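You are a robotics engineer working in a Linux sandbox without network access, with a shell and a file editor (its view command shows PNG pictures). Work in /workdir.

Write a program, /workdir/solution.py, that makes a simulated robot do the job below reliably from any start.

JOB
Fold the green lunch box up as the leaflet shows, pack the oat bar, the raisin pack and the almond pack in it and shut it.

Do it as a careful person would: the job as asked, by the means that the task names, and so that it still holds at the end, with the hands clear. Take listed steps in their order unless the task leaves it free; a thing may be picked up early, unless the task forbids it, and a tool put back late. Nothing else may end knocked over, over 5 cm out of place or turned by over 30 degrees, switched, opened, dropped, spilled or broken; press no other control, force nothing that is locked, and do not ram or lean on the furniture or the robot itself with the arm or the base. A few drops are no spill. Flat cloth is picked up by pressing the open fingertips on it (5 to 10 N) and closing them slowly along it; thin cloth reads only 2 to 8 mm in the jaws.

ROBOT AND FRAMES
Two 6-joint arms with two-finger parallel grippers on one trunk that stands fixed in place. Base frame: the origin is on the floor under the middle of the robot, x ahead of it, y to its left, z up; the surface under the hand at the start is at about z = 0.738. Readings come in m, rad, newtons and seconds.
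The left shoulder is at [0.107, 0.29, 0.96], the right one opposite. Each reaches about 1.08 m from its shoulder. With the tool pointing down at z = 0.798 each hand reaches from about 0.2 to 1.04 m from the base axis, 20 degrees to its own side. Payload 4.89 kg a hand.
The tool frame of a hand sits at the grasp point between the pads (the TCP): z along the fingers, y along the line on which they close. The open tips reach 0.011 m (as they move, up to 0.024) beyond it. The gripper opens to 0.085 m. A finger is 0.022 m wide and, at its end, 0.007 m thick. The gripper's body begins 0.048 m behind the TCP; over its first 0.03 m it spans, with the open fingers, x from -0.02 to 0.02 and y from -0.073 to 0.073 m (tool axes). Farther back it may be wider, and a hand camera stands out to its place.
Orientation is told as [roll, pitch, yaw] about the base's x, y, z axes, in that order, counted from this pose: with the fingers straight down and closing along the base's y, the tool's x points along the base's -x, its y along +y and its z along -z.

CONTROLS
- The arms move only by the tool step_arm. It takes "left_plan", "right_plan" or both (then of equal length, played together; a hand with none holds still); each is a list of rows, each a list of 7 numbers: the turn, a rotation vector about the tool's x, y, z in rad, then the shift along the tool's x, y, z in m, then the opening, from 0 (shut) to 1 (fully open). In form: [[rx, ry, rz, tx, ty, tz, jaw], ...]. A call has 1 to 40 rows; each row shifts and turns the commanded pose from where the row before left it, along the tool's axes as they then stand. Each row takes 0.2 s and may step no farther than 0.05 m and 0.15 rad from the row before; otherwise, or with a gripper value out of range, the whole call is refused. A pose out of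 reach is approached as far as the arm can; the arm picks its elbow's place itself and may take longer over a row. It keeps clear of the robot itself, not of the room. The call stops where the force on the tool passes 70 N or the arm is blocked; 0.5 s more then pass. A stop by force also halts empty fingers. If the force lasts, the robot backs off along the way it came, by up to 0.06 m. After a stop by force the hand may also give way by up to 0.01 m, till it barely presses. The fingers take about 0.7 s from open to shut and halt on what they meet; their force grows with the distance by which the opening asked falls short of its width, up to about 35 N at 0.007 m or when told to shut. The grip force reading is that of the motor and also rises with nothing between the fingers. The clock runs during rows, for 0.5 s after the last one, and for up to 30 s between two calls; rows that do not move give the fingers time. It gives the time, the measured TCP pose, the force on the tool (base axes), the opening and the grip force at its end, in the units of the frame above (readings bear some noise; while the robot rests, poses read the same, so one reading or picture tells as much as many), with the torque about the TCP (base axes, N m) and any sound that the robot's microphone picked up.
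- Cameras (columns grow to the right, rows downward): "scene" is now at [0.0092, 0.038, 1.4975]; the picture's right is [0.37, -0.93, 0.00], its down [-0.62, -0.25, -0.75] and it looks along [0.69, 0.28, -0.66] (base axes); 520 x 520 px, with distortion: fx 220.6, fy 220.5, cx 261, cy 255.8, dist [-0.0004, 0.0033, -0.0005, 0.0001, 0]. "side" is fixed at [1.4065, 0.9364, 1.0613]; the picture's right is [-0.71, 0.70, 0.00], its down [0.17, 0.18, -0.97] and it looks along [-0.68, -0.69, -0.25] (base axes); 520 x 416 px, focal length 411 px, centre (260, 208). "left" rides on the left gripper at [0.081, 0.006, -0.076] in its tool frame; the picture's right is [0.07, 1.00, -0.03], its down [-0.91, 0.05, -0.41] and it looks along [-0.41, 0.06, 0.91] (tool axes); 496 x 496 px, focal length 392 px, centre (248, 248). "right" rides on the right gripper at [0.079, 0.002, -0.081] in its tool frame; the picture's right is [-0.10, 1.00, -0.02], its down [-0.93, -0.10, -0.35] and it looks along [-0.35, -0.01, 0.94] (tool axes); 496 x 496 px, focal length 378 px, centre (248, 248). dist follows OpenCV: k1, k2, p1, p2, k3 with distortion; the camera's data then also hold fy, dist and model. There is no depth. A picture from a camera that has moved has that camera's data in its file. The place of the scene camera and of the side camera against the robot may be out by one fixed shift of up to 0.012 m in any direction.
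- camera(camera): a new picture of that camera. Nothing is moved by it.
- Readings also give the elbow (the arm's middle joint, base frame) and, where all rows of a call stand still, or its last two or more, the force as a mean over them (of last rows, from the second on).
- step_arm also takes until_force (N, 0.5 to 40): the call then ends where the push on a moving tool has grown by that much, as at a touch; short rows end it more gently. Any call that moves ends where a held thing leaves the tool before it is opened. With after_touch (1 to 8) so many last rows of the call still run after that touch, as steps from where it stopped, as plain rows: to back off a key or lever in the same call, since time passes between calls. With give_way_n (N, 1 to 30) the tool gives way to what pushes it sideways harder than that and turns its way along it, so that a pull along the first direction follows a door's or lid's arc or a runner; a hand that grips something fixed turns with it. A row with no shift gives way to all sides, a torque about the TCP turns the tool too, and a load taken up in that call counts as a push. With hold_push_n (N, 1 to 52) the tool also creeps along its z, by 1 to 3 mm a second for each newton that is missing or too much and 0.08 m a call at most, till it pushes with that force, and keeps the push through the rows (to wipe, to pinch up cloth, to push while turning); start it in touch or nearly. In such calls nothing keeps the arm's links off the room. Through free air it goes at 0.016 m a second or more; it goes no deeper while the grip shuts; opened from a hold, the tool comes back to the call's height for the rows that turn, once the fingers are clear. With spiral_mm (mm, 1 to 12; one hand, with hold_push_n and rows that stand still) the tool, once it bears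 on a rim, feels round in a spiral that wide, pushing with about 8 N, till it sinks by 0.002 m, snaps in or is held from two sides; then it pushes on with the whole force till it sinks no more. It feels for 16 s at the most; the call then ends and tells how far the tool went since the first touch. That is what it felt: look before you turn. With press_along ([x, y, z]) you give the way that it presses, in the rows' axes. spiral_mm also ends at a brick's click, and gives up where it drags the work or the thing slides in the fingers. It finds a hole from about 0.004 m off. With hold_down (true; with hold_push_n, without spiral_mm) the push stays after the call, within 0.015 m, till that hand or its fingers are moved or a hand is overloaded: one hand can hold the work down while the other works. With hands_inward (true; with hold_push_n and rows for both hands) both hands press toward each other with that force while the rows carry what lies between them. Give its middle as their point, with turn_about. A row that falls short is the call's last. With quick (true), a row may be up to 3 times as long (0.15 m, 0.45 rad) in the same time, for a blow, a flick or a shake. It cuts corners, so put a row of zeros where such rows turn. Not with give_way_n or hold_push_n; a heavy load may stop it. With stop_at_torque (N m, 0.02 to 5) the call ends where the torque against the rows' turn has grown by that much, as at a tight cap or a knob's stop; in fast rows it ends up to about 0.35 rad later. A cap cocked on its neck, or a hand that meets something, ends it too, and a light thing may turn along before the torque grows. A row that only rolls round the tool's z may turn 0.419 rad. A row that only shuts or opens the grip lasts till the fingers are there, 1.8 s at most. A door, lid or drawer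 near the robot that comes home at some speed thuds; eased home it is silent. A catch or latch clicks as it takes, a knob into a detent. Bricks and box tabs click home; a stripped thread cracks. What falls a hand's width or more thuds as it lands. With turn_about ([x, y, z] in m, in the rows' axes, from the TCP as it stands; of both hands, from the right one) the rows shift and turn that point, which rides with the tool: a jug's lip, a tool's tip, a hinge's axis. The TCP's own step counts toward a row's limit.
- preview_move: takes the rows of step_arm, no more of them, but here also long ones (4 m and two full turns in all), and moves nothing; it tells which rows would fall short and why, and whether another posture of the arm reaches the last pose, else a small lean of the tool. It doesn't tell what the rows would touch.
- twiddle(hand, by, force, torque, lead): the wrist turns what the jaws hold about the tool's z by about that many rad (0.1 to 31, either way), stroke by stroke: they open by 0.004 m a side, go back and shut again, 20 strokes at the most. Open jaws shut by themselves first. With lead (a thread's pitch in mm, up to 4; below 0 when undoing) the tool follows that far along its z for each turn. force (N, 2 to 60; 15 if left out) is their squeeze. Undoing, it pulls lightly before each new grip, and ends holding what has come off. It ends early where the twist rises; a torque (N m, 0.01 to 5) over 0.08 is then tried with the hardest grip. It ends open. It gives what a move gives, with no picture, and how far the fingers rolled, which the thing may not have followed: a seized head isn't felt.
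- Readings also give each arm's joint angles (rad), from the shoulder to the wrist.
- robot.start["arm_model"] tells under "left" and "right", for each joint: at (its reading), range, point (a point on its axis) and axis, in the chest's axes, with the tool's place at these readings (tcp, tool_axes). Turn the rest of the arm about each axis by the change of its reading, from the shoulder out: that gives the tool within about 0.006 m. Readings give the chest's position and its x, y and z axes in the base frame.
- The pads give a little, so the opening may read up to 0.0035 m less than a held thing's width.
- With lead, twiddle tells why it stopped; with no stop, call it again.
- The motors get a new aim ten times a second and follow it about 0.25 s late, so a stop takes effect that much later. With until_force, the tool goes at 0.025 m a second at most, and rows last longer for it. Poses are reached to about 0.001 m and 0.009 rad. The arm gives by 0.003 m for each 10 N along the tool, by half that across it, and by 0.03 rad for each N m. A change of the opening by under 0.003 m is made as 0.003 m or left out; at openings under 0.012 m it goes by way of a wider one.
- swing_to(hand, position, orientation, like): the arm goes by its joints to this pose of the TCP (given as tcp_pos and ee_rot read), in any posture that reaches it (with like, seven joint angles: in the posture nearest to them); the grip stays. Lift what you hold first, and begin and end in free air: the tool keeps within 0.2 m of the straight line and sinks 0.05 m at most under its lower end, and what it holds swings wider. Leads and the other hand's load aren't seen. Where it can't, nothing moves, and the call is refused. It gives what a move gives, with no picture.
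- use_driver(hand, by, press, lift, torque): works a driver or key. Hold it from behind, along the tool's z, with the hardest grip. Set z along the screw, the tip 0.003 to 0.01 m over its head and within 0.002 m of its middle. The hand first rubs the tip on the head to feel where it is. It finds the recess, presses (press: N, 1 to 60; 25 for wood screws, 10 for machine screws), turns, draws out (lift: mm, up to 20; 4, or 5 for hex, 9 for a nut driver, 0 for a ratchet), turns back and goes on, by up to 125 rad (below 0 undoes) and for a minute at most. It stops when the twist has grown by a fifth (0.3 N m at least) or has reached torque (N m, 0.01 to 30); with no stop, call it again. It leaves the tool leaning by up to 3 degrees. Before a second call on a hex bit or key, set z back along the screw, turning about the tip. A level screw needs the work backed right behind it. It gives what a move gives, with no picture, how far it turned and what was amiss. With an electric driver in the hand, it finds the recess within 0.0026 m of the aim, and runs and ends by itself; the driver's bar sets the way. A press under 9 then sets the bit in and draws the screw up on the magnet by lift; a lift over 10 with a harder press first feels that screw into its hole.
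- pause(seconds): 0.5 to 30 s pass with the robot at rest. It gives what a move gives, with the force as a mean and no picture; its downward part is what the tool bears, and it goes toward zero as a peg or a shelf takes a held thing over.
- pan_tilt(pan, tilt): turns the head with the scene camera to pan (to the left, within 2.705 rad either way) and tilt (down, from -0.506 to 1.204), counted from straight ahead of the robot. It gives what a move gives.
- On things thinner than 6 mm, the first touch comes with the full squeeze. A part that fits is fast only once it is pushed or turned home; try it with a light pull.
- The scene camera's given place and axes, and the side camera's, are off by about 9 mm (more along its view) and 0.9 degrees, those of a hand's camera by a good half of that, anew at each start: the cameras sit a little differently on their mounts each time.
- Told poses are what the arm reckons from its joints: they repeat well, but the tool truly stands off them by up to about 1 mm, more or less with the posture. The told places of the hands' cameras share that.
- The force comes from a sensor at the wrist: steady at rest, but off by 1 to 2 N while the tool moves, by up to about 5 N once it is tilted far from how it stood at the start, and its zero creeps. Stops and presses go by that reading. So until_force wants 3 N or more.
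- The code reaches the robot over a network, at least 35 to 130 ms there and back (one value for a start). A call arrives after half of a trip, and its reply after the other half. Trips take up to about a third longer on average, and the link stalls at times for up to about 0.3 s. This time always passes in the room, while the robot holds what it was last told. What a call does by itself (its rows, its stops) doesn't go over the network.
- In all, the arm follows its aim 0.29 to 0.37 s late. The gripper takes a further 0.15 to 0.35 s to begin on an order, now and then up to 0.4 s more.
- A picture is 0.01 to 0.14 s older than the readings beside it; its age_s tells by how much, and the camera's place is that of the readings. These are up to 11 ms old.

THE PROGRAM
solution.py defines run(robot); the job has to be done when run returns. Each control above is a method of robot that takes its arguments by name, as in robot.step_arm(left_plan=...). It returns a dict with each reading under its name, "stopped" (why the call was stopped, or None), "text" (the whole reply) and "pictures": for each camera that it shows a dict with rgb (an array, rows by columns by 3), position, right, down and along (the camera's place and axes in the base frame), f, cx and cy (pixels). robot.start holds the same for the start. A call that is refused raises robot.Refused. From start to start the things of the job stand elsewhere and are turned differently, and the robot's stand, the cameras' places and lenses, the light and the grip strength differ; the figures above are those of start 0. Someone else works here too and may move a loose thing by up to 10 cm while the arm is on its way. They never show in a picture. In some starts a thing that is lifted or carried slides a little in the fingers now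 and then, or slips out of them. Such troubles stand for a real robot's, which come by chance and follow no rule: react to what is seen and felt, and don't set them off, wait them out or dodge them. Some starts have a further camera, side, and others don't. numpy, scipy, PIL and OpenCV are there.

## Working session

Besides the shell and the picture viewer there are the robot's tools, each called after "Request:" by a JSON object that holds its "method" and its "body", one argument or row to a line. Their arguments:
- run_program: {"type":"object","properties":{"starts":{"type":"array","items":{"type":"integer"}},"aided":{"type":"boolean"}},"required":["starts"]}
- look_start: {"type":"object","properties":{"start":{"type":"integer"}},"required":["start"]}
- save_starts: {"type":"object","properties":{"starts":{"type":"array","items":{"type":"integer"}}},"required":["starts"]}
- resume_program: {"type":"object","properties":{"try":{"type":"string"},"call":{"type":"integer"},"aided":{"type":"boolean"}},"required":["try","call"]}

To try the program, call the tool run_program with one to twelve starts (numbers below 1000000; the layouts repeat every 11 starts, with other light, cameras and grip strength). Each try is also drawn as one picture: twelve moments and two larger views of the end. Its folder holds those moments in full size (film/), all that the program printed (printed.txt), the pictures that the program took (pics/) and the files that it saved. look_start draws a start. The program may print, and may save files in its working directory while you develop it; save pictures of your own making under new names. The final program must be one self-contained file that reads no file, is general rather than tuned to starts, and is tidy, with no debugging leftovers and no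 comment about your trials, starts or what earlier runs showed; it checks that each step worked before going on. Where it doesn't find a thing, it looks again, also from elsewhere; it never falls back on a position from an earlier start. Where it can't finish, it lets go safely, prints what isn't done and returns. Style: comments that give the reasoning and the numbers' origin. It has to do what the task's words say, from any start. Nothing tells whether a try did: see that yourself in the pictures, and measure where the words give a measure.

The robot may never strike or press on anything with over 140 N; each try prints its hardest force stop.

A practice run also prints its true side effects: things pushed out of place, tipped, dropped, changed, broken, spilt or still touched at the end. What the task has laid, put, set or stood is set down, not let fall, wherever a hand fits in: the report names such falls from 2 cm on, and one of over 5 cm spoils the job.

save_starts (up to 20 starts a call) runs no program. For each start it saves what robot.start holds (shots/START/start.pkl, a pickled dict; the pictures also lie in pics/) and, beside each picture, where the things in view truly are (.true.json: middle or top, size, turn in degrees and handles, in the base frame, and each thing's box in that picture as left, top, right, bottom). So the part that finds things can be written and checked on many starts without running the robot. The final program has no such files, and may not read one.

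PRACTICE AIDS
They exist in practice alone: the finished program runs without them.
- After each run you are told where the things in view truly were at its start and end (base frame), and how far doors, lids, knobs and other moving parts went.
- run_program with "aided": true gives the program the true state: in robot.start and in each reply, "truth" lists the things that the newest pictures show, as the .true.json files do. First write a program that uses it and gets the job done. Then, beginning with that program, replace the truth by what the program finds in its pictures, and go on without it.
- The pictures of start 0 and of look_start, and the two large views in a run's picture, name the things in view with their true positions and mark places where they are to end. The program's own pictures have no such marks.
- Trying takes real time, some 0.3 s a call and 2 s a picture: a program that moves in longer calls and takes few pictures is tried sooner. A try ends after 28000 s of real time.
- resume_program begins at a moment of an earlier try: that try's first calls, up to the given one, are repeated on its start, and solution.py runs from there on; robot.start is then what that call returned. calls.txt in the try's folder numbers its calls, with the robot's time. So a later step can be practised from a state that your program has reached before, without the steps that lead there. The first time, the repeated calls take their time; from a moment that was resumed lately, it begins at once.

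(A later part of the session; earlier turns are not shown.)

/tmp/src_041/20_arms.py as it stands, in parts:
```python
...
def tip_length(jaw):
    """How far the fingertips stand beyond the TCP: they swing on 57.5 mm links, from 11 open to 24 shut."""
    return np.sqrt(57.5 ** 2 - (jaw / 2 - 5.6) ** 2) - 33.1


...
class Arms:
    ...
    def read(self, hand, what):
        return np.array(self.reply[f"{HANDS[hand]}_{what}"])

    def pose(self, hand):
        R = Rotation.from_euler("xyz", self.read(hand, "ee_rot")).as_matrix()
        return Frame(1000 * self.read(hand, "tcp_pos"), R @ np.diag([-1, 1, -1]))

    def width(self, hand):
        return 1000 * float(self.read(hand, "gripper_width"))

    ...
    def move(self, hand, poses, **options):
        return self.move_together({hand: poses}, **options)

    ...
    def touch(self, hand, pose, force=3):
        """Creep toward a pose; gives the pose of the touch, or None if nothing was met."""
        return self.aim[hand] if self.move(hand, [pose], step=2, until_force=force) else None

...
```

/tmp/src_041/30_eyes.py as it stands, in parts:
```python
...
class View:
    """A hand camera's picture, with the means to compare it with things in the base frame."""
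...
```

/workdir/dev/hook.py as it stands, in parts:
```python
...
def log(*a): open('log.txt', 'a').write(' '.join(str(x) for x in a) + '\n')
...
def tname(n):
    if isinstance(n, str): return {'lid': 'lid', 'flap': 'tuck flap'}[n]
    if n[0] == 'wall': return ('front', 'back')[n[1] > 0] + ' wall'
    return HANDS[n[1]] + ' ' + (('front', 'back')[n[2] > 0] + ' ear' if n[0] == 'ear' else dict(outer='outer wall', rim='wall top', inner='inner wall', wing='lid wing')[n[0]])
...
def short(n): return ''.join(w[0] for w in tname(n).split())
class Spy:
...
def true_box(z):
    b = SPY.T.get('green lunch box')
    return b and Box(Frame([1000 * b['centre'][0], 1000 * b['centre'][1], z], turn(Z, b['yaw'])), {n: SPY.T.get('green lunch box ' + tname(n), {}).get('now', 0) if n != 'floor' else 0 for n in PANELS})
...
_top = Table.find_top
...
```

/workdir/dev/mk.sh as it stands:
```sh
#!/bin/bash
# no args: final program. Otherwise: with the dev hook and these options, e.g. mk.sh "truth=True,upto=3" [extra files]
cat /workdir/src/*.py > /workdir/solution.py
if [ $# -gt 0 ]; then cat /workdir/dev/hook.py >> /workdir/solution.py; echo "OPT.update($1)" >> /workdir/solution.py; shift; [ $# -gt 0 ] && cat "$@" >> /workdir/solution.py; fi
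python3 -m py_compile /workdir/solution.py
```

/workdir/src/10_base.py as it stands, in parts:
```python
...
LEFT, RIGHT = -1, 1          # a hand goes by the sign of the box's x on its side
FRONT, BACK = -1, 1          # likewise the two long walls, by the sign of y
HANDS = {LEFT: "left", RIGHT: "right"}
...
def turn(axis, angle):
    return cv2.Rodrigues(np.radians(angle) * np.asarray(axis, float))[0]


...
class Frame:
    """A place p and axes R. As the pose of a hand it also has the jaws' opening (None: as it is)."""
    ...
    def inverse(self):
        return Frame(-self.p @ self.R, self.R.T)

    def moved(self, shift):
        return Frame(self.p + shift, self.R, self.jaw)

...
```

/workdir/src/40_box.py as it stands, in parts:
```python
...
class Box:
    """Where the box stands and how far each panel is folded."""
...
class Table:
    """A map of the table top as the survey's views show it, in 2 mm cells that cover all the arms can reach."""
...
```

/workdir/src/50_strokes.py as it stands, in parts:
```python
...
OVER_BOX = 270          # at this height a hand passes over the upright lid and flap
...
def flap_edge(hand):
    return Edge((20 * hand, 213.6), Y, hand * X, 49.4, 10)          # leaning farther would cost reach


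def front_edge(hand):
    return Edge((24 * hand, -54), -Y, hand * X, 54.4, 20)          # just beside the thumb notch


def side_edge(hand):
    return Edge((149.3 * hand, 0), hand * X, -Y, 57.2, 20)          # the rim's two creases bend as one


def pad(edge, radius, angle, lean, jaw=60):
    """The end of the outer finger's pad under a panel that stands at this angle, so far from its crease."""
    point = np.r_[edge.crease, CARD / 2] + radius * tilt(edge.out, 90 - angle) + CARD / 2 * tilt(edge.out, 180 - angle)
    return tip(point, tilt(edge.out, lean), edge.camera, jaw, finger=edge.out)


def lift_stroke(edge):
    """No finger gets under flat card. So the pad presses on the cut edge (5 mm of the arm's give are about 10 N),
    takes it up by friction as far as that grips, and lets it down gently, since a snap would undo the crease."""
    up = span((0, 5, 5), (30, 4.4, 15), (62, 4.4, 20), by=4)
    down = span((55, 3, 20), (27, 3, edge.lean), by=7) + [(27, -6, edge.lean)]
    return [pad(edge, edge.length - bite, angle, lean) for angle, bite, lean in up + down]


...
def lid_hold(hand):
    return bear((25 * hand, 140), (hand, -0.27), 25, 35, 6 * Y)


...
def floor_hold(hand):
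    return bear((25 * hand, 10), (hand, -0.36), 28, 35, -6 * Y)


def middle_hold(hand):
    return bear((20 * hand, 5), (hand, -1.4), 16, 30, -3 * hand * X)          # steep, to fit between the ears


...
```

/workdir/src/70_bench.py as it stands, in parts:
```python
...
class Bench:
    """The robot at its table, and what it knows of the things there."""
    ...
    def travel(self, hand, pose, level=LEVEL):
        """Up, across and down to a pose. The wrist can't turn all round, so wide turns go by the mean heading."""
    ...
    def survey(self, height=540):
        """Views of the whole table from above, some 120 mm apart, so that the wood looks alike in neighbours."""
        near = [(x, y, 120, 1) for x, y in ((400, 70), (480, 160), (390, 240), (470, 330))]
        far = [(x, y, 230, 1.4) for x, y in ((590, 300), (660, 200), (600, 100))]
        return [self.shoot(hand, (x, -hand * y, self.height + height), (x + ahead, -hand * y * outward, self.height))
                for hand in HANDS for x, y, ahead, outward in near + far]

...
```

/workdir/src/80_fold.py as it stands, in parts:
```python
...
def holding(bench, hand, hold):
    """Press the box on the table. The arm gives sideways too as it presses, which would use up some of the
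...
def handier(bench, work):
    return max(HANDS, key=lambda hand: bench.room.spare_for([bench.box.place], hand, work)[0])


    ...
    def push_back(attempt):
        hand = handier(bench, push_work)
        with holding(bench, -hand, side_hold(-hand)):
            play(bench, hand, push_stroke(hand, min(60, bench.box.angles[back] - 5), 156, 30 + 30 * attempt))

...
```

Request:
{"method": "run_program", "body": {
  "starts": [2,3,4,5,6,7,8,9],
  "aided": true
}}

```text
start 2: the program ran to its end; ended at 1176 s after 465 calls; force stops 0; side effects: none; picture: runs/044_start2/film.png
truly, at the start (base frame, m): green lunch box middle [0.748, -0.289, 0.735], turned 14.0 degrees; oat bar middle [0.508, -0.226, 0.741], turned 10.0 degrees; green lunch box inside top [0.747, -0.285, 0.736], turned 14.0 degrees; raisin pack middle [1.031, -0.336, 0.741], turned -141.0 degrees; almond pack middle [0.48, -0.329, 0.74], turned -47.0 degrees; green lunch box tuck flap middle [0.692, -0.058, 0.734], turned to 0.0 degrees (shut 90.0, open 0.0); green lunch box left lid wing middle [0.613, -0.155, 0.734], turned to 0.0 degrees (shut 90.0, open 0.0); green lunch box lid middle [0.71, -0.132, 0.734], turned to 0.0 degrees (shut 90.0, open 0.0); green lunch box right lid wing middle [0.806, -0.108, 0.734], turned to 0.0 degrees (shut 90.0, open 0.0); green lunch box back wall middle [0.728, -0.21, 0.734], turned to -0.0 degrees (shut 90.0, open 0.0); green lunch box left back ear middle [0.621, -0.237, 0.734], turned to 0.0 degrees (shut 90.0, open 0.0); green lunch box right back ear middle [0.837, -0.185, 0.734], turned to -0.0 degrees (shut 90.0, open 0.0); green lunch box left outer wall middle [0.633, -0.317, 0.735], turned to 0.0 degrees (shut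 90.0, open 0.0); leaflet middle [0.969, 0.084, 0.866], turned -9.0 degrees; green lunch box left wall top middle [0.603, -0.324, 0.735], turned to -0.0 degrees (shut 90.0, open 0.0); green lunch box left inner wall middle [0.573, -0.332, 0.735], turned to -0.0 degrees (shut 90.0, open 0.0)
truly, at the end (base frame, m): green lunch box middle [0.528, -0.196, 0.734], turned -66.0 degrees; oat bar middle [0.344, 0.044, 0.741], turned 24.0 degrees; green lunch box inside top [0.532, -0.195, 0.736], turned -66.0 degrees; raisin pack middle [1.031, -0.336, 0.741], turned -141.0 degrees; almond pack middle [0.326, -0.211, 0.74], turned 20.0 degrees; green lunch box right inner wall middle [0.591, -0.336, 0.795], turned to 14.5 degrees (shut 90.0, open 0.0); green lunch box tuck flap middle [0.617, -0.156, 0.911], turned to 26.1 degrees (shut 90.0, open 0.0); green lunch box right front ear middle [0.534, -0.29, 0.763], turned to 89.7 degrees (shut 90.0, open 0.0); green lunch box right wall top middle [0.585, -0.322, 0.77], turned to 7.8 degrees (shut 90.0, open 0.0); green lunch box right lid wing middle [0.647, -0.252, 0.838], turned to 0.1 degrees (shut 90.0, open 0.0); green lunch box front wall middle [0.477, -0.219, 0.762], turned to 84.2 degrees (shut 90.0, open 0.0); green lunch box right outer wall middle [0.575, -0.299, 0.751], turned to 36.7 degrees (shut 90.0, open 0.0); green lunch box lid middle [0.606, -0.161, 0.837], turned to 0.0 degrees (shut 90.0, open 0.0); green lunch box right back ear middle [0.6, -0.261, 0.766], turned to 87.5 degrees (shut 90.0, open 0.0); green lunch box left front ear middle [0.462, -0.13, 0.763], turned to 90.3 degrees (shut 90.0, open 0.0); green lunch box back wall middle [0.585, -0.171, 0.761], turned to 72.9 degrees (shut 90.0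, open 0.0)
truly, parts that move: green lunch box tuck flap turns from 90 (shut) to 0 (open) degrees: 0 at the start, 0 to 39.8 on the way, 26.1 at the end; green lunch box left lid wing turns from 90 (shut) to 0 (open) degrees: 0 at the start, 0 to 0.3 on the way, 0.2 at the end; green lunch box lid turns from 90 (shut) to 0 (open) degrees: 0 at the start, 0 to 14.3 on the way, 0 at the end; green lunch box right lid wing turns from 90 (shut) to 0 (open) degrees: 0 at the start, 0 to 0.1 on the way, 0.1 at the end; green lunch box back wall turns from 90 (shut) to 0 (open) degrees: -0 at the start, -0 to 145.6 on the way, 72.9 at the end; green lunch box left back ear turns from 90 (shut) to 0 (open) degrees: 0 at the start, -22 to 140.2 on the way, 86.8 at the end; green lunch box right back ear turns from 90 (shut) to 0 (open) degrees: -0 at the start, -22 to 141.2 on the way, 87.5 at the end; green lunch box left outer wall turns from 90 (shut) to 0 (open) degrees: 0 at the start, 0 to 35.4 on the way, 32.3 at the end

start 3: the program ran to its end; ended at 579 s after 240 calls; force stops 0; side effects: none; picture: runs/044_start3/film.png
truly, at the start (base frame, m): green lunch box middle [0.76, -0.322, 0.737], turned -3.0 degrees; oat bar middle [0.578, -0.046, 0.744], turned 111.0 degrees; green lunch box inside top [0.761, -0.318, 0.739], turned -3.0 degrees; raisin pack middle [0.494, -0.141, 0.744], turned -176.0 degrees; almond pack middle [1.115, -0.377, 0.744], turned 0.0 degrees; green lunch box left front ear middle [0.646, -0.397, 0.737], turned to 0.0 degrees (shut 90.0, open 0.0); green lunch box left lid wing middle [0.669, -0.155, 0.737], turned to 0.0 degrees (shut 90.0, open 0.0); green lunch box left inner wall middle [0.581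, -0.313, 0.737], turned to -0.0 degrees (shut 90.0, open 0.0); green lunch box left wall top middle [0.611, -0.315, 0.737], turned to -0.0 degrees (shut 90.0, open 0.0); green lunch box front wall middle [0.757, -0.403, 0.737], turned to -0.0 degrees (shut 90.0, open 0.0); green lunch box left outer wall middle [0.642, -0.316, 0.737], turned to 0.0 degrees (shut 90.0, open 0.0); green lunch box tuck flap middle [0.772, -0.084, 0.737], turned to 0.0 degrees (shut 90.0, open 0.0); green lunch box left back ear middle [0.653, -0.236, 0.737], turned to 0.0 degrees (shut 90.0, open 0.0); green lunch box lid middle [0.768, -0.16, 0.737], turned to 0.0 degrees (shut 90.0, open 0.0); leaflet middle [0.868, 0.122, 0.868], turned 13.0 degrees; green lunch box right front ear middle [0.868, -0.407, 0.737], turned to 0.0 degrees (shut 90.0, open 0.0)
truly, at the end (base frame, m): green lunch box middle [0.741, 0.004, 0.737], turned 2.0 degrees; oat bar middle [0.544, 0.081, 0.744], turned -148.0 degrees; green lunch box inside top [0.741, 0.008, 0.738], turned 2.0 degrees; raisin pack middle [0.327, 0.029, 0.744], turned -160.0 degrees; almond pack middle [1.115, -0.377, 0.744], turned 0.0 degrees
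truly, parts that move: green lunch box left front ear turns from 90 (shut) to 0 (open) degrees: 0 at the start, 0 to 0.3 on the way, 0.2 at the end; green lunch box left lid wing turns from 90 (shut) to 0 (open) degrees: 0 at the start, -0.1 to 0.3 on the way, -0.1 at the end; green lunch box left inner wall turns from 90 (shut) to 0 (open) degrees: -0 at the start, -0 to -0 on the way, -0 at the end; green lunch box left wall top turns from 90 (shut) to 0 (open) degrees: -0 at the start, -0 to 0.3 on the way, 0.3 at the end; green lunch box front wall turns from 90 (shut) to 0 (open) degrees: -0 at the start, -0 to 0.1 on the way, 0.1 at the end; green lunch box left outer wall turns from 90 (shut) to 0 (open) degrees: 0 at the start, 0 to 0.3 on the way, 0.3 at the end; green lunch box tuck flap turns from 90 (shut) to 0 (open) degrees: 0 at the start, 0 to 55.7 on the way, 39.8 at the end; green lunch box left back ear turns from 90 (shut) to 0 (open) degrees: 0 at the start, -21.6 to 0.2 on the way, -6.8 at the end

start 4: the program ran to its end; ended at 1289 s after 469 calls; force stops 0; side effects: none; picture: runs/044_start4/film.png
truly, at the start (base frame, m): green lunch box middle [0.739, 0.381, 0.739], turned -141.0 degrees; oat bar middle [0.623, 0.13, 0.745], turned -39.0 degrees; green lunch box inside top [0.741, 0.378, 0.74], turned -141.0 degrees; raisin pack middle [1.096, 0.502, 0.746], turned 5.0 degrees; almond pack middle [0.843, 0.581, 0.745], turned 169.0 degrees; green lunch box right front ear middle [0.602, 0.373, 0.739], turned to 0.0 degrees (shut 90.0, open 0.0); green lunch box right inner wall middle [0.6, 0.267, 0.739], turned to -0.0 degrees (shut 90.0, open 0.0); green lunch box right wall top middle [0.623, 0.287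, 0.739], turned to -0.0 degrees (shut 90.0, open 0.0); green lunch box front wall middle [0.687, 0.444, 0.739], turned to -0.0 degrees (shut 90.0, open 0.0); green lunch box right outer wall middle [0.647, 0.306, 0.739], turned to 0.0 degrees (shut 90.0, open 0.0); green lunch box right back ear middle [0.704, 0.249, 0.739], turned to -0.0 degrees (shut 90.0, open 0.0); green lunch box right lid wing middle [0.765, 0.192, 0.739], turned to 0.0 degrees (shut 90.0, open 0.0)
truly, at the end (base frame, m): green lunch box middle [0.542, 0.064, 0.739], turned -122.0 degrees; oat bar middle [0.692, -0.224, 0.745], turned -30.0 degrees; green lunch box inside top [0.545, 0.062, 0.74], turned -122.0 degrees; raisin pack middle [1.096, 0.502, 0.746], turned 5.0 degrees; almond pack middle [0.824, 0.6, 0.745], turned 150.0 degrees; green lunch box tuck flap middle [0.582, 0.039, 0.92], turned to 25.7 degrees (shut 90.0, open 0.0); green lunch box left inner wall middle [0.625, 0.195, 0.798], turned to 5.0 degrees (shut 90.0, open 0.0); green lunch box right lid wing middle [0.538, -0.051, 0.847], turned to 0.1 degrees (shut 90.0, open 0.0); green lunch box left front ear middle [0.56, 0.156, 0.767], turned to 89.6 degrees (shut 90.0, open 0.0); green lunch box left lid wing middle [0.644, 0.117, 0.847], turned to 0.2 degrees (shut 90.0, open 0.0); green lunch box left wall top middle [0.615, 0.181, 0.773], turned to 16.8 degrees (shut 90.0, open 0.0); green lunch box front wall middle [0.494, 0.094, 0.766], turned to 84.2 degrees (shut 90.0, open 0.0); green lunch box left outer wall middle [0.602, 0.16, 0.754], turned to 34.6 degrees (shut 90.0, open 0.0); green lunch box lid middle [0.591, 0.033, 0.846], turned to 5.8 degrees (shut 90.0, open 0.0); green lunch box right inner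 wall middle [0.476, -0.04, 0.792], turned to 50.7 degrees (shut 90.0, open 0.0)
truly, parts that move: green lunch box right front ear turns from 90 (shut) to 0 (open) degrees: 0 at the start, -12.2 to 142.6 on the way, 91.1 at the end; green lunch box right inner wall turns from 90 (shut) to 0 (open) degrees: -0 at the start, -0 to 92.1 on the way, 50.7 at the end; green lunch box right wall top turns from 90 (shut) to 0 (open) degrees: -0 at the start, -0 to 85.4 on the way, 51.7 at the end; green lunch box front wall turns from 90 (shut) to 0 (open) degrees: -0 at the start, -0 to 140.6 on the way, 84.2 at the end; green lunch box right outer wall turns from 90 (shut) to 0 (open) degrees: 0 at the start, 0 to 90.4 on the way, 28 at the end; green lunch box right back ear turns from 90 (shut) to 0 (open) degrees: -0 at the start, -25.1 to 140.3 on the way, 87.5 at the end; green lunch box right lid wing turns from 90 (shut) to 0 (open) degrees: 0 at the start, 0 to 0.1 on the way, 0.1 at the end; green lunch box back wall turns from 90 (shut) to 0 (open) degrees: -0 at the start, -0 to 146.7 on the way, 84.8 at the end

start 5: the program ran to its end; ended at 1192 s after 468 calls; force stops 0; side effects: none; picture: runs/044_start5/film.png
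truly, at the start (base frame, m): green lunch box middle [0.795, 0.272, 0.738], turned -157.0 degrees; oat bar middle [1.002, 0.504, 0.745], turned 103.0 degrees; green lunch box inside top [0.796, 0.268, 0.74], turned -157.0 degrees; raisin pack middle [1.08, 0.343, 0.745], turned 20.0 degrees; almond pack middle [0.543, 0.075, 0.745], turned 142.0 degrees; green lunch box right front ear middle [0.661, 0.303, 0.738], turned to 0.0 degrees (shut 90.0, open 0.0); green lunch box right lid wing middle [0.765, 0.084, 0.738], turned to 0.0 degrees (shut 90.0, open 0.0); green lunch box right inner wall middle [0.629, 0.203, 0.738], turned to -0.0 degrees (shut 90.0, open 0.0); green lunch box right back ear middle [0.723, 0.155, 0.738], turned to -0.0 degrees (shut 90.0, open 0.0); green lunch box right wall top middle [0.657, 0.215, 0.738], turned to -0.0 degrees (shut 90.0, open 0.0); green lunch box front wall middle [0.764, 0.347, 0.738], turned to -0.0 degrees (shut 90.0, open 0.0); green lunch box right outer wall middle [0.685, 0.226, 0.738], turned to 0.0 degrees (shut 90.0, open 0.0); green lunch box lid middle [0.857, 0.123, 0.738], turned to 0.0 degrees (shut 90.0, open 0.0); green lunch box tuck flap middle [0.886, 0.052, 0.738], turned to 0.0 degrees (shut 90.0, open 0.0); green lunch box back wall middle [0.826, 0.196, 0.738], turned to -0.0 degrees (shut 90.0, open 0.0); green lunch box left front ear middle [0.867, 0.388, 0.738], turned to 0.0 degrees (shut 90.0, open 0.0)
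truly, at the end (base frame, m): green lunch box middle [0.558, -0.036, 0.738], turned -109.0 degrees; oat bar middle [1.002, 0.504, 0.745], turned 103.0 degrees; green lunch box inside top [0.561, -0.037, 0.739], turned -109.0 degrees; raisin pack middle [1.08, 0.343, 0.745], turned 20.0 degrees; almond pack middle [0.824, 0.51, 0.745], turned 165.0 degrees; green lunch box right lid wing middle [0.606, -0.158, 0.842], turned to 0.1 degrees (shut 90.0, open 0.0); green lunch box right inner wall middle [0.499, -0.206, 0.738], turned to 0.0 degrees (shut 90.0, open 0.0); green lunch box tuck flap middle [0.645, -0.066, 0.915], turned to 25.7 degrees (shut 90.0, open 0.0); green lunch box right wall top middle [0.509, -0.177, 0.738], turned to -0.0 degrees (shut 90.0, open 0.0); green lunch box right front ear middle [0.498, -0.108, 0.766], turned to 90.0 degrees (shut 90.0, open 0.0); green lunch box right back ear middle [0.567, -0.133, 0.77], turned to 87.6 degrees (shut 90.0, open 0.0); green lunch box right outer wall middle [0.519, -0.148, 0.738], turned to 0.0 degrees (shut 90.0, open 0.0); green lunch box left inner wall middle [0.607, 0.108, 0.8], turned to 16.8 degrees (shut 90.0, open 0.0); green lunch box lid middle [0.638, -0.063, 0.841], turned to 5.6 degrees (shut 90.0, open 0.0)
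truly, parts that move: green lunch box right front ear turns from 90 (shut) to 0 (open) degrees: 0 at the start, -13.3 to 141.2 on the way, 90 at the end; green lunch box right lid wing turns from 90 (shut) to 0 (open) degrees: 0 at the start, 0 to 0.1 on the way, 0.1 at the end; green lunch box right inner wall turns from 90 (shut) to 0 (open) degrees: -0 at the start, -0 to -0 on the way, 0 at the end; green lunch box right back ear turns from 90 (shut) to 0 (open) degrees: -0 at the start, -26.4 to 140.8 on the way, 87.6 at the end; green lunch box right wall top turns from 90 (shut) to 0 (open) degrees: -0 at the start, -0 to -0 on the way, -0 at the end; green lunch box front wall turns from 90 (shut) to 0 (open) degrees: -0 at the start, -0 to 141.1 on the way, 84.4 at the end; green lunch box right outer wall turns from 90 (shut) to 0 (open) degrees: 0 at the start, 0 to 0.2 on the way, 0 at the end; green lunch box lid turns from 90 (shut) to 0 (open) degrees: 0 at the start, 0 to 17.5 on the way, 5.6 at the end

start 6: the program ran to its end; ended at 1612 s after 603 calls; force stops 0; side effects: none; picture: runs/044_start6/film.png
truly, at the start (base frame, m): green lunch box middle [0.747, 0.312, 0.736], turned -113.0 degrees; oat bar middle [0.682, 0.021, 0.742], turned 63.0 degrees; green lunch box inside top [0.751, 0.311, 0.738], turned -113.0 degrees; raisin pack middle [1.116, 0.354, 0.742], turned -32.0 degrees; almond pack middle [0.919, 0.584, 0.743], turned -125.0 degrees; green lunch box left front ear middle [0.716, 0.446, 0.736], turned to 0.0 degrees (shut 90.0, open 0.0); green lunch box right inner wall middle [0.678, 0.147, 0.736], turned to -0.0 degrees (shut 90.0, open 0.0); green lunch box front wall middle [0.672,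 0.344, 0.736], turned to -0.0 degrees (shut 90.0, open 0.0); green lunch box right wall top middle [0.689, 0.175, 0.736], turned to -0.0 degrees (shut 90.0, open 0.0); green lunch box left wall top middle [0.805, 0.45, 0.736], turned to -0.0 degrees (shut 90.0, open 0.0); green lunch box left outer wall middle [0.793, 0.422, 0.736], turned to 0.0 degrees (shut 90.0, open 0.0); green lunch box left inner wall middle [0.817, 0.478, 0.736], turned to -0.0 degrees (shut 90.0, open 0.0); green lunch box right outer wall middle [0.701, 0.203, 0.736], turned to 0.0 degrees (shut 90.0, open 0.0); green lunch box right front ear middle [0.63, 0.241, 0.736], turned to 0.0 degrees (shut 90.0, open 0.0); green lunch box right back ear middle [0.778, 0.179, 0.736], turned to -0.0 degrees (shut 90.0, open 0.0); green lunch box right lid wing middle [0.858, 0.158, 0.736], turned to 0.0 degrees (shut 90.0, open 0.0)
truly, at the end (base frame, m): green lunch box middle [0.55, 0.008, 0.736], turned -108.0 degrees; oat bar middle [0.558, 0.012, 0.761], turned 42.0 degrees; green lunch box inside top [0.554, 0.007, 0.738], turned -108.0 degrees; raisin pack middle [0.545, -0.026, 0.745], turned -17.0 degrees; almond pack middle [0.564, 0.043, 0.746], turned 162.0 degrees; green lunch box right wall top middle [0.524, -0.076, 0.792], turned to 81.1 degrees (shut 90.0, open 0.0); green lunch box left wall top middle [0.577, 0.092, 0.792], turned to 85.0 degrees (shut 90.0, open 0.0); green lunch box left front ear middle [0.547, 0.101, 0.763], turned to 89.5 degrees (shut 90.0, open 0.0); green lunch box right outer wall middle [0.523, -0.079, 0.764], turned to 89.6 degrees (shut 90.0, open 0.0)
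truly, parts that move: green lunch box left front ear turns from 90 (shut) to 0 (open) degrees: 0 at the start, -27.1 to 144 on the way, 89.5 at the end; green lunch box right inner wall turns from 90 (shut) to 0 (open) degrees: -0 at the start, -0 to 109 on the way, 98.1 at the end; green lunch box front wall turns from 90 (shut) to 0 (open) degrees: -0 at the start, -0 to 146 on the way, 89.1 at the end; green lunch box right wall top turns from 90 (shut) to 0 (open) degrees: -0 at the start, -0 to 81.3 on the way, 81.1 at the end; green lunch box left wall top turns from 90 (shut) to 0 (open) degrees: -0 at the start, -0 to 89.1 on the way, 85 at the end; green lunch box left outer wall turns from 90 (shut) to 0 (open) degrees: 0 at the start, 0 to 90.4 on the way, 89.5 at the end; green lunch box left inner wall turns from 90 (shut) to 0 (open) degrees: -0 at the start, -0 to 107.5 on the way, 94.2 at the end; green lunch box right outer wall turns from 90 (shut) to 0 (open) degrees: 0 at the start, 0 to 90.4 on the way, 89.6 at the end

start 7: the program ran to its end; ended at 540 s after 213 calls; force stops 0; side effects: none; picture: runs/044_start7/film.png
truly, at the start (base frame, m): green lunch box middle [0.779, 0.307, 0.749], turned -112.0 degrees; oat bar middle [1.02, 0.472, 0.756], turned 14.0 degrees; green lunch box inside top [0.783, 0.306, 0.75], turned -112.0 degrees; raisin pack middle [0.679, -0.116, 0.754], turned -180.0 degrees; almond pack middle [1.061, 0.389, 0.755], turned -12.0 degrees; green lunch box right inner wall middle [0.712, 0.141, 0.749], turned to -0.0 degrees (shut 90.0, open 0.0); green lunch box front wall middle [0.704, 0.338, 0.748], turned to -0.0 degrees (shut 90.0, open 0.0); green lunch box right wall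 top middle [0.723, 0.169, 0.749], turned to -0.0 degrees (shut 90.0, open 0.0); green lunch box right front ear middle [0.663, 0.234, 0.748], turned to 0.0 degrees (shut 90.0, open 0.0); green lunch box left front ear middle [0.747, 0.44, 0.748], turned to 0.0 degrees (shut 90.0, open 0.0); green lunch box right outer wall middle [0.735, 0.197, 0.749], turned to 0.0 degrees (shut 90.0, open 0.0); green lunch box right back ear middle [0.812, 0.174, 0.749], turned to -0.0 degrees (shut 90.0, open 0.0); green lunch box left outer wall middle [0.824, 0.417, 0.749], turned to 0.0 degrees (shut 90.0, open 0.0)
truly, at the end (base frame, m): green lunch box middle [0.687, -0.021, 0.748], turned -72.0 degrees; oat bar middle [1.02, 0.472, 0.756], turned 14.0 degrees; green lunch box inside top [0.69, -0.019, 0.75], turned -72.0 degrees; raisin pack middle [0.646, -0.288, 0.754], turned 165.0 degrees; almond pack middle [1.061, 0.389, 0.755], turned -12.0 degrees
truly, parts that move: green lunch box right inner wall turns from 90 (shut) to 0 (open) degrees: -0 at the start, -0 to -0 on the way, 0 at the end; green lunch box front wall turns from 90 (shut) to 0 (open) degrees: -0 at the start, -0 to 0.1 on the way, 0 at the end; green lunch box right wall top turns from 90 (shut) to 0 (open) degrees: -0 at the start, -0 to -0 on the way, 0 at the end; green lunch box right front ear turns from 90 (shut) to 0 (open) degrees: 0 at the start, 0 to 0 on the way, 0 at the end; green lunch box left front ear turns from 90 (shut) to 0 (open) degrees: 0 at the start, 0 to 0.3 on the way, 0.3 at the end; green lunch box right outer wall turns from 90 (shut) to 0 (open) degrees: 0 at the start, 0 to 0.1 on the way, 0 at the end; green lunch box right back ear turns from 90 (shut) to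 0 (open) degrees: -0 at the start, -25.9 to 0.1 on the way, -12.2 at the end; green lunch box left outer wall turns from 90 (shut) to 0 (open) degrees: 0 at the start, 0 to 0 on the way, 0 at the end

start 8: the program ran to its end; ended at 634 s after 264 calls; force stops 0; side effects: none; picture: runs/044_start8/film.png
truly, at the start (base frame, m): green lunch box middle [0.769, 0.359, 0.732], turned -143.0 degrees; oat bar middle [0.643, 0.081, 0.738], turned 9.0 degrees; green lunch box inside top [0.771, 0.356, 0.734], turned -143.0 degrees; raisin pack middle [1.047, 0.438, 0.738], turned -19.0 degrees; almond pack middle [0.865, 0.653, 0.738], turned -110.0 degrees; bagged loaf middle [0.736, -0.21, 0.894], turned -115.0 degrees; green lunch box front wall middle [0.72, 0.425, 0.732], turned to -0.0 degrees (shut 90.0, open 0.0); green lunch box right front ear middle [0.632, 0.358, 0.732], turned to 0.0 degrees (shut 90.0, open 0.0); green lunch box left front ear middle [0.81, 0.49, 0.732], turned to 0.0 degrees (shut 90.0, open 0.0); green lunch box right inner wall middle [0.624, 0.252, 0.732], turned to -0.0 degrees (shut 90.0, open 0.0); green lunch box right outer wall middle [0.673, 0.289, 0.732], turned to 0.0 degrees (shut 90.0, open 0.0); green lunch box right wall top middle [0.649, 0.27, 0.732], turned to -0.0 degrees (shut 90.0, open 0.0); green lunch box right lid wing middle [0.785, 0.17, 0.732], turned to 0.0 degrees (shut 90.0, open 0.0); green lunch box right back ear middle [0.727, 0.229, 0.732], turned to -0.0 degrees (shut 90.0, open 0.0); green lunch box left outer wall middle [0.864, 0.43, 0.732], turned to 0.0 degrees (shut 90.0, open 0.0)
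truly, at the end (base frame, m): green lunch box middle [0.727, 0.001, 0.732], turned -150.0 degrees; oat bar middle [0.596, -0.175, 0.738], turned 9.0 degrees; green lunch box inside top [0.729, -0.002, 0.734], turned -150.0 degrees; raisin pack middle [1.047, 0.438, 0.738], turned -19.0 degrees; almond pack middle [0.865, 0.653, 0.738], turned -110.0 degrees; bagged loaf middle [0.736, -0.21, 0.894], turned -115.0 degrees; green lunch box right lid wing middle [0.67, -0.099, 0.84], turned to 0.3 degrees (shut 90.0, open 0.0)
truly, parts that move: green lunch box front wall turns from 90 (shut) to 0 (open) degrees: -0 at the start, -0 to 0.1 on the way, 0 at the end; green lunch box right front ear turns from 90 (shut) to 0 (open) degrees: 0 at the start, 0 to 0.2 on the way, 0.2 at the end; green lunch box left front ear turns from 90 (shut) to 0 (open) degrees: 0 at the start, 0 to 0 on the way, 0 at the end; green lunch box right inner wall turns from 90 (shut) to 0 (open) degrees: -0 at the start, -0 to 0.1 on the way, 0.1 at the end; green lunch box right outer wall turns from 90 (shut) to 0 (open) degrees: 0 at the start, 0 to 0.6 on the way, 0.2 at the end; green lunch box right wall top turns from 90 (shut) to 0 (open) degrees: -0 at the start, -0 to 0.3 on the way, 0.3 at the end; green lunch box right lid wing turns from 90 (shut) to 0 (open) degrees: 0 at the start, 0 to 0.3 on the way, 0.3 at the end; green lunch box right back ear turns from 90 (shut) to 0 (open) degrees: -0 at the start, -24.5 to 0.1 on the way, -11.3 at the end

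start 9: the program ran to its end; ended at 1300 s after 449 calls; force stops 0; side effects: none; picture: runs/044_start9/film.png
truly, at the start (base frame, m): green lunch box middle [0.783, 0.165, 0.736], turned -157.0 degrees; oat bar middle [1.022, 0.145, 0.743], turned 20.0 degrees; green lunch box inside top [0.784, 0.162, 0.738], turned -157.0 degrees; raisin pack middle [0.553, 0.0, 0.742], turned 170.0 degrees; almond pack middle [1.034, 0.311, 0.743], turned -87.0 degrees; green lunch box right front ear middle [0.65, 0.197, 0.736], turned to 0.0 degrees (shut 90.0, open 0.0); green lunch box front wall middle [0.752, 0.24, 0.736], turned to -0.0 degrees (shut 90.0, open 0.0); green lunch box right outer wall middle [0.674, 0.12, 0.736], turned to 0.0 degrees (shut 90.0, open 0.0); green lunch box right wall top middle [0.645, 0.108, 0.736], turned to -0.0 degrees (shut 90.0, open 0.0); green lunch box right inner wall middle [0.617, 0.096, 0.736], turned to -0.0 degrees (shut 90.0, open 0.0); green lunch box left front ear middle [0.855, 0.282, 0.736], turned to 0.0 degrees (shut 90.0, open 0.0); green lunch box right lid wing middle [0.753, -0.023, 0.736], turned to 0.0 degrees (shut 90.0, open 0.0); green lunch box right back ear middle [0.711, 0.049, 0.736], turned to -0.0 degrees (shut 90.0, open 0.0); green lunch box left outer wall middle [0.892, 0.211, 0.736], turned to 0.0 degrees (shut 90.0, open 0.0); green lunch box back wall middle [0.814, 0.09, 0.736], turned to -0.0 degrees (shut 90.0, open 0.0); green lunch box left wall top middle [0.921, 0.223, 0.736], turned to -0.0 degrees (shut 90.0, open 0.0)
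truly, at the end (base frame, m): green lunch box middle [0.587, -0.015, 0.736], turned -121.0 degrees; oat bar middle [1.022, 0.145, 0.743], turned 20.0 degrees; green lunch box inside top [0.591, -0.017, 0.738], turned -121.0 degrees; raisin pack middle [0.345, -0.105, 0.742], turned 165.0 degrees; almond pack middle [1.034, 0.311, 0.743], turned -87.0 degrees; green lunch box right lid wing middle [0.585, -0.13, 0.841], turned to 7.8 degrees (shut 90.0, open 0.0); green lunch box right inner wall middle [0.527, -0.114, 0.799], turned to 63.1 degrees (shut 90.0, open 0.0); green lunch box right wall top middle [0.518, -0.129, 0.777], turned to 28.4 degrees (shut 90.0, open 0.0); green lunch box tuck flap middle [0.612, -0.03, 0.902], turned to 53.3 degrees (shut 90.0, open 0.0); green lunch box right outer wall middle [0.529, -0.11, 0.755], turned to 42.1 degrees (shut 90.0, open 0.0); green lunch box right back ear middle [0.575, -0.111, 0.769], turned to 87.5 degrees (shut 90.0, open 0.0); green lunch box right front ear middle [0.514, -0.072, 0.765], turned to 90.8 degrees (shut 90.0, open 0.0)
truly, parts that move: green lunch box right front ear turns from 90 (shut) to 0 (open) degrees: 0 at the start, -13.5 to 145.3 on the way, 90.8 at the end; green lunch box front wall turns from 90 (shut) to 0 (open) degrees: -0 at the start, -0 to 141.2 on the way, 84.5 at the end; green lunch box right outer wall turns from 90 (shut) to 0 (open) degrees: 0 at the start, 0 to 90.5 on the way, 42.1 at the end; green lunch box right wall top turns from 90 (shut) to 0 (open) degrees: -0 at the start, -0 to 57 on the way, 28.4 at the end; green lunch box right inner wall turns from 90 (shut) to 0 (open) degrees: -0 at the start, -0 to 112.8 on the way, 63.1 at the end; green lunch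 box left front ear turns from 90 (shut) to 0 (open) degrees: 0 at the start, -13.5 to 147.3 on the way, 89.1 at the end; green lunch box right lid wing turns from 90 (shut) to 0 (open) degrees: 0 at the start, 0 to 10.2 on the way, 7.8 at the end; green lunch box right back ear turns from 90 (shut) to 0 (open) degrees: -0 at the start, -25.7 to 141.2 on the way, 87.5 at the end
```

```bash
cd /workdir; dev/sum.py
```

```text
== 044_start2 place 3 32 [ 540. -192. 733.] -70 pickR7 51alm(-392,177,16;6) pickR11 64oat(-353,352,16;6) 121alm(-76,-191,16;85) 123rai(331,397,16;-76) 125oat(-240,-120,16;85) pickL8 140oat(-301,-70,16;90) [tf5] [tf24] [bw70 l4] [bw85] [fw23] [fw84] [bw68 lfe91 lbe87] [rfe92 rbe88] [lwt2/7 liw20/15] [low34] [rwt6 riw14] [row36] 
>> 402 ['right hand out of reach, approached as far as the arm can: row 9 (row 9: the arm would meet the other arm; sho']
>> 403 ['right hand out of reach, approached as far as the arm can: row 1 (row 1: the arm would meet the other arm; sho']
!! roll the right side in: the arm stopped: out of reach
 [row35 rwt12/8 riw14] 
>> 419 ['right hand out of reach, approached as far as the arm can: row 9 (row 9: the arm would meet the other arm; sho']
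>> 420 ['right hand out of reach, approached as far as the arm can: row 1 (row 1: the arm would meet the other arm; sho']
!! roll the right side in: the arm stopped: out of reach
 [row35 rwt12/8 riw13] 
>> 436 ['right hand out of reach, approached as far as the arm can: row 9 (row 9: the arm would meet the other arm; sho']
>> 437 ['right hand out of reach, approached as far as the arm can: row 1 (row 1: the arm would meet the other arm; sho']
!! roll the right side in: the arm stopped: out of reach
 [row34 rwt14/8 riw13] 
>> 453 ['right hand out of reach, approached as far as the arm can: row 9 (row 9: the arm would meet the other arm; sho']
>> 454 ['right hand out of reach, approached as far as the arm can: row 1 (row 1: the arm would meet the other arm; sho']
!! roll the right side in: the arm stopped: out of reach
 [row34 rwt14/8 riw12] 
!! Giving up, as could not roll the right side in. Not done: roll the inner walls in, fold the lid's wings and flap, pack the snacks, shut the lid.
end 465 calls 1176.4 s; real 1243 cpu 104
== 044_start3 place 3 15 [ 516. -216. 735.6] -70 pickR22 54rai(-448,330,16;-157) pickL13 70oat(-228,385,16;-157) [mv-9,1,-0] 128alm(358,505,16;70) 131rai(-294,-94,16;-90) 133oat(-258,127,16;-90) [tf20] [bw62 l16] [bw86] 
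!! lift the front wall: the box has been moved
 [fw4/0 mv2,97,-1] 
!! lift the front wall: the box has been moved
 [fw2 l26/18 mv-18,91,12] 
!! lift the front wall: the box has been moved
 [fw-1 l16 tf36/23 mv-44,84,29] [q0.60 mv-140,47,3 err1:-98,50,-30] 
!! lift the front wall: the box has been moved
>> 238 ['right hand out of reach, approached as far as the arm can: row 10 (row 10: joint 3 at its end (1 is at the sho']
!! Giving up, as the arm stopped: out of reach. Not done: fold the front and back wall up, fold the ears in, raise the side walls, roll the inner walls in, fold the lid's
end 240 calls 579.4 s; real 543 cpu 48
== 044_start4 place 2 21 [540. 60. 736.8] -120 pickL9 53alm(-206,-114,16;-70) pickR8 68oat(413,429,16;112) 107alm(-607,-8,16;-91) 109rai(-654,278,16;124) 112oat(177,279,16;89) [tf5] [tf24] [bw69 l6] [bw86] [fw23] [fw84] [err1:5,2,-1] [bw68 lfe91 lbe89] [rfe90 rbe87] [lwt5/15 liw15/5] [low35] [rwt3 riw21/16] [row36] [bw86 row51 rwt72/51 riw93/51] [row30 rwt89/52 riw73/51] [row26 rwt55 riw50] [row27 rwt51 riw54] 
!! Giving up, as could not roll the right side in. Not done: roll the inner walls in, fold the lid's wings and flap, pack the snacks, shut the lid.
end 469 calls 1289.1 s; real 1430 cpu 92
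== 044_start5 place 3 33 [564. -36. 736.3] -105 pickL7 53alm(-120,-209,16;-37) 100alm(-597,89,16;-88) 102rai(-511,383,16;127) 104oat(-643,261,16;-150) [tf6] [tf24] [bw67 l8] [bw88] [fw1] [fw2] [fw4] [fw25] [fw84] [bw69 lfe91 lbe88] [rfe90 rbe88] [lwt6 liw16] [low37] [rwt-5/-0 riw6/0] [rwt-7/-0 riw8/0] [rwt-4/-0 riw5/0] [rwt-7/-0 riw8/0] 
!! Giving up, as could not lift the right side. Not done: raise the side walls, roll the inner walls in, fold the lid's wings and flap, pack the snacks, shut the lid.
end 468 calls 1192.3 s; real 1219 cpu 93
== 044_start6 place 2 36 [552. 0. 735.1] -110 pickR14 54oat(408,293,16;93) 97alm(-665,167,16;-16) 99rai(-510,427,16;76) 102oat(72,359,16;89) [tf-1] [tf3] [tf23] [bw69 l5] [bw84] [fw23] [fw87] [mv-6,0,-1 err1:-5,1,0] [bw66 lfe90 lbe88] [rfe90 rbe88] [lwt0 liw21] [low35] [rwt6 riw16] [row36] cc [bw88 row90 rwt83 riw88/98] cc [low91 lwt91 liw88] [llw96] [rlw96] [tf67] [l-16 tf53] 494alm(-661,176,16;-17) pickL19 509alm(-37,1,19;-90) 520rai(-503,432,16;76) 527rai(-454,261,16;76) pickL14 543rai(33,5,19;91) [lfe126/90 rfe111/90] 554oat(79,355,16;89) pickR10 570oat(-6,4,35;150)tilt1 [lfe143/90 rfe121/90 q0.83] [l92 tf89 lfe146/90 rfe124/90] 
end 603 calls 1611.6 s; real 1664 cpu 132
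== 044_start7 place 2 29 [564. -36. 746.9] -105 pickR12 54rai(595,98,16;-83) 94alm(-521,391,16;92) 97rai(234,140,16;-91) 100oat(-593,332,16;117) [tf21] [bw60 l20] [bw88] 
!! lift the front wall: the box has been moved
 [fw0 mv-4,40,6] 
!! lift the front wall: the box has been moved
 [fw-0 mv-4,28,7] [q0.86 mv-41,30,5 err1:-36,5,-4] 
!! lift the front wall: the box has been moved
 [fw0 mv-6,31,10] [q0.85 mv-38,25,5 err1:-34,4,-4] 
!! lift the front wall: the box has been moved
 [fw0 mv-4,26,9] 
!! Giving up, as could not lift the front wall. Not done: fold the front and back wall up, fold the ears in, raise the side walls, roll the inner walls in, fold the lid's
end 213 calls 539.9 s; real 485 cpu 50
== 044_start8 place 2 24 [528. 108. 731.3] -110 
!! set the oat bar aside: the oat bar has been moved
 46oat(262,149,16;153) 
!! set the oat bar aside: the oat bar has been moved
 52oat(262,149,16;153) 61oat(392,261,16;157) 
!! set the oat bar aside: the oat bar has been moved
 65oat(392,262,16;157) 
!! set the oat bar aside: the oat bar has been moved
 69oat(392,262,16;157) 76oat(441,304,16;162) [mv-2,9,-0] 118alm(-622,126,16;1) 120rai(-484,371,16;92) 123oat(227,148,16;130) [tf22] [bw65 l12] [bw86] [mv5,7,-1 err1:4,4,-2] 
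!! lift the front wall: the box has been moved
 [fw3 bw71/86 l33/12 tf54/59 mv8,79,4] 
!! lift the front wall: the box has been moved
 [fw-0 bw83/87 l18/13 mv11,76,-21] 
!! lift the front wall: the box has been moved
 [fw-0 mv3,72,-22] [q0.84 mv-3,11,2 err1:-3,7,3] 
!! lift the front wall: the box has been moved
 [fw-0] 
!! Giving up, as could not lift the front wall. Not done: fold the front and back wall up, fold the ears in, raise the side walls, roll the inner walls in, fold the lid's
end 264 calls 634.0 s; real 561 cpu 51
== 044_start9 place 2 35 [564. -72. 734.9] -105 pickR6 54rai(509,84,16;-37) 97alm(-500,360,16;18) 100rai(84,-193,16;-89) 103oat(-337,393,16;125) [tf22] [bw64 l13] [bw86] [mv13,11,3 err1:11,10,3] 
!! lift the front wall: the box has been moved
 [fw-1 tf59] [mv2,-7,-4 err1:1,-8,-4] [fw22] [mv4,-7,-3 err1:3,-7,-4] [fw84] [bw67 lfe91 lbe89] [rfe91 rbe88] [lwt3/15 liw18/3] [low32] [rwt6/1 riw15/21] [row34/38] [row41 rwt40/28 riw53/63 rlw0/10] [l22 rfe100/87 rbe101/87 row44 rwt68/28 riw82/63 rlw0/8 mv-38,6,-8] [rbe90 row39/24 rwt49/28 riw42/63 rlw0/8 mv-28,2,-5] [row41 rwt52/28 riw38/63 rlw0/8] 
!! Giving up, as could not roll the right side in. Not done: roll the inner walls in, fold the lid's wings and flap, pack the snacks, shut the lid.
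end 449 calls 1300.2 s; real 1475 cpu 100
```

```bash
cd /workdir
cat > dev/resume.py <<'EOF'


# ======== dev: rebuild the bench of an earlier try at a call
def rebench(robot, run, call):
    global SPY; SPY = Spy(robot)
    S = pickle.load(open(f'/workdir/runs/{run}/survey.pkl', 'rb')); F = pickle.load(open(f'/workdir/runs/{run}/fits.pkl', 'rb'))
    SPY.start = {**robot.start, **S['start']}; b = Bench(SPY); b.height = S['height']
    f = [f for f in F if f['n'] <= call and len(f['views']) > 1][-1]
    b.box = Box(Frame(f['got'][0], turn(Z, f['got'][1])), f['got'][2])
    b.eyes.errors.update({h: Frame(*e) for h, e in f['errors'].items()})
    er = {h: Frame() for h in HANDS}
    b.room.table = Table([View({**p, 'rgb': cv2.imdecode(p['png'], 1)}, h, Frame(*t), er) for p, h, t in S['views']], b.height); _top(b.room.table, S['known'])
    return b
def ang(*names): return ' '.join('%s=%.0f' % (short(n), SPY.T.get('green lunch box ' + tname(n), {}).get('now', -99)) for n in names)
def tipat(b, h):
    p = b.box.place.inverse() @ b.arms.pose(h); return p(Z * tip_length(b.arms.width(h)))
def force(b, h): return b.arms.read(h, 'force') @ b.box.place.R
def boxerr(b): t = b.box.place.inverse() @ true_box(b.height).place; return '%.0f,%.0f' % tuple(t.p[:2])
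EOF
cat > /tmp/x.py <<'EOF'
def lift2(b, hand, edge, names):
    arms, place = b.arms, b.box.place
    def show(t): log(t, tipat(b, hand), 'F', force(b, hand), 'w%.1f' % arms.width(hand), 'H', force(b, -hand), ang(*names), boxerr(b))
    beside = place @ pad(edge, edge.length + 8, 0, 5)
    b.travel(hand, beside.moved(8 * Z), OVER_BOX); show('above')
    touched = arms.touch(hand, beside.moved(-6 * Z)); show('touch %.1f' % (touched.p[2] - beside.p[2]))
    down = (touched.p[2] - beside.p[2] - 1.3) * Z
    stroke = [pose.moved(down) for pose in lift_stroke(edge)]
    arms.move(hand, [beside.moved(down)] + [place @ stroke[0]] * 3, step=3); show('bite')
    for i, j in ((0, 3), (3, 6), (6, 10), (10, 17), (17, 99)):
        arms.move(hand, [place @ p for p in stroke[i:j]]); show(j)
def run(robot):
    b = rebench(robot, '044_start5', CALL); log(b.height, SPY.T['green lunch box'].get('foot_top_z'))
    hand = handier(b, flap_work)
    with holding(b, -hand, lid_hold(-hand)): lift2(b, hand, flap_edge(hand), ['flap', 'lid'])
    hand = handier(b, front_work)
    with holding(b, -hand, floor_hold(-hand)): lift2(b, hand, front_edge(hand), [('wall', FRONT)])
    for hand in (RIGHT,):
        with holding(b, -hand, middle_hold(-hand)): lift2(b, hand, side_edge(hand), [(n, hand) for n in ('outer', 'rim', 'inner')])
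EOF
grep -n "fit4" runs/044_start5/log.txt | head -3 | cut -c1-60; C=$(grep fit4 runs/044_start5/log.txt | head -1 | cut -d' ' -f1); echo "CALL=$C" >> /tmp/x.py; dev/mk.sh "truth=False" dev/resume.py /tmp/x.py; sed -n 392,404p runs/044_start2/calls.txt; grep -n fit4 runs/044_start2/log.txt | sed -n 13,14p | cut -c1-50
```

```text
8:112 fit4 q0.98 mv -0,-0,0 err -0,-0,0 
9:133 fit4 q0.98 mv 1,-0,-0 err 0,-0,0 tf=6/6
10:154 fit4 q0.98 mv 0,-0,0 err 1,-1,0 tf=24/26
392 1018.8 s camera
393 1021.6 s step_arm
394 1021.7 s camera
395 1021.8 s camera
396 1029.0 s step_arm
397 1029.0 s camera
398 1031.7 s step_arm
399 1034.8 s step_arm
400 1034.8 s camera
401 1038.1 s step_arm
402 1040.5 s step_arm
403 1042.3 s step_arm
404 1045.9 s step_arm
24:395 fit4 q0.96 mv -1,0,-0 err -1,1,-0 row=36/38
28:412 fit4 q0.96 mv 0,-0,-0 err -1,1,-0 row=35/37
```

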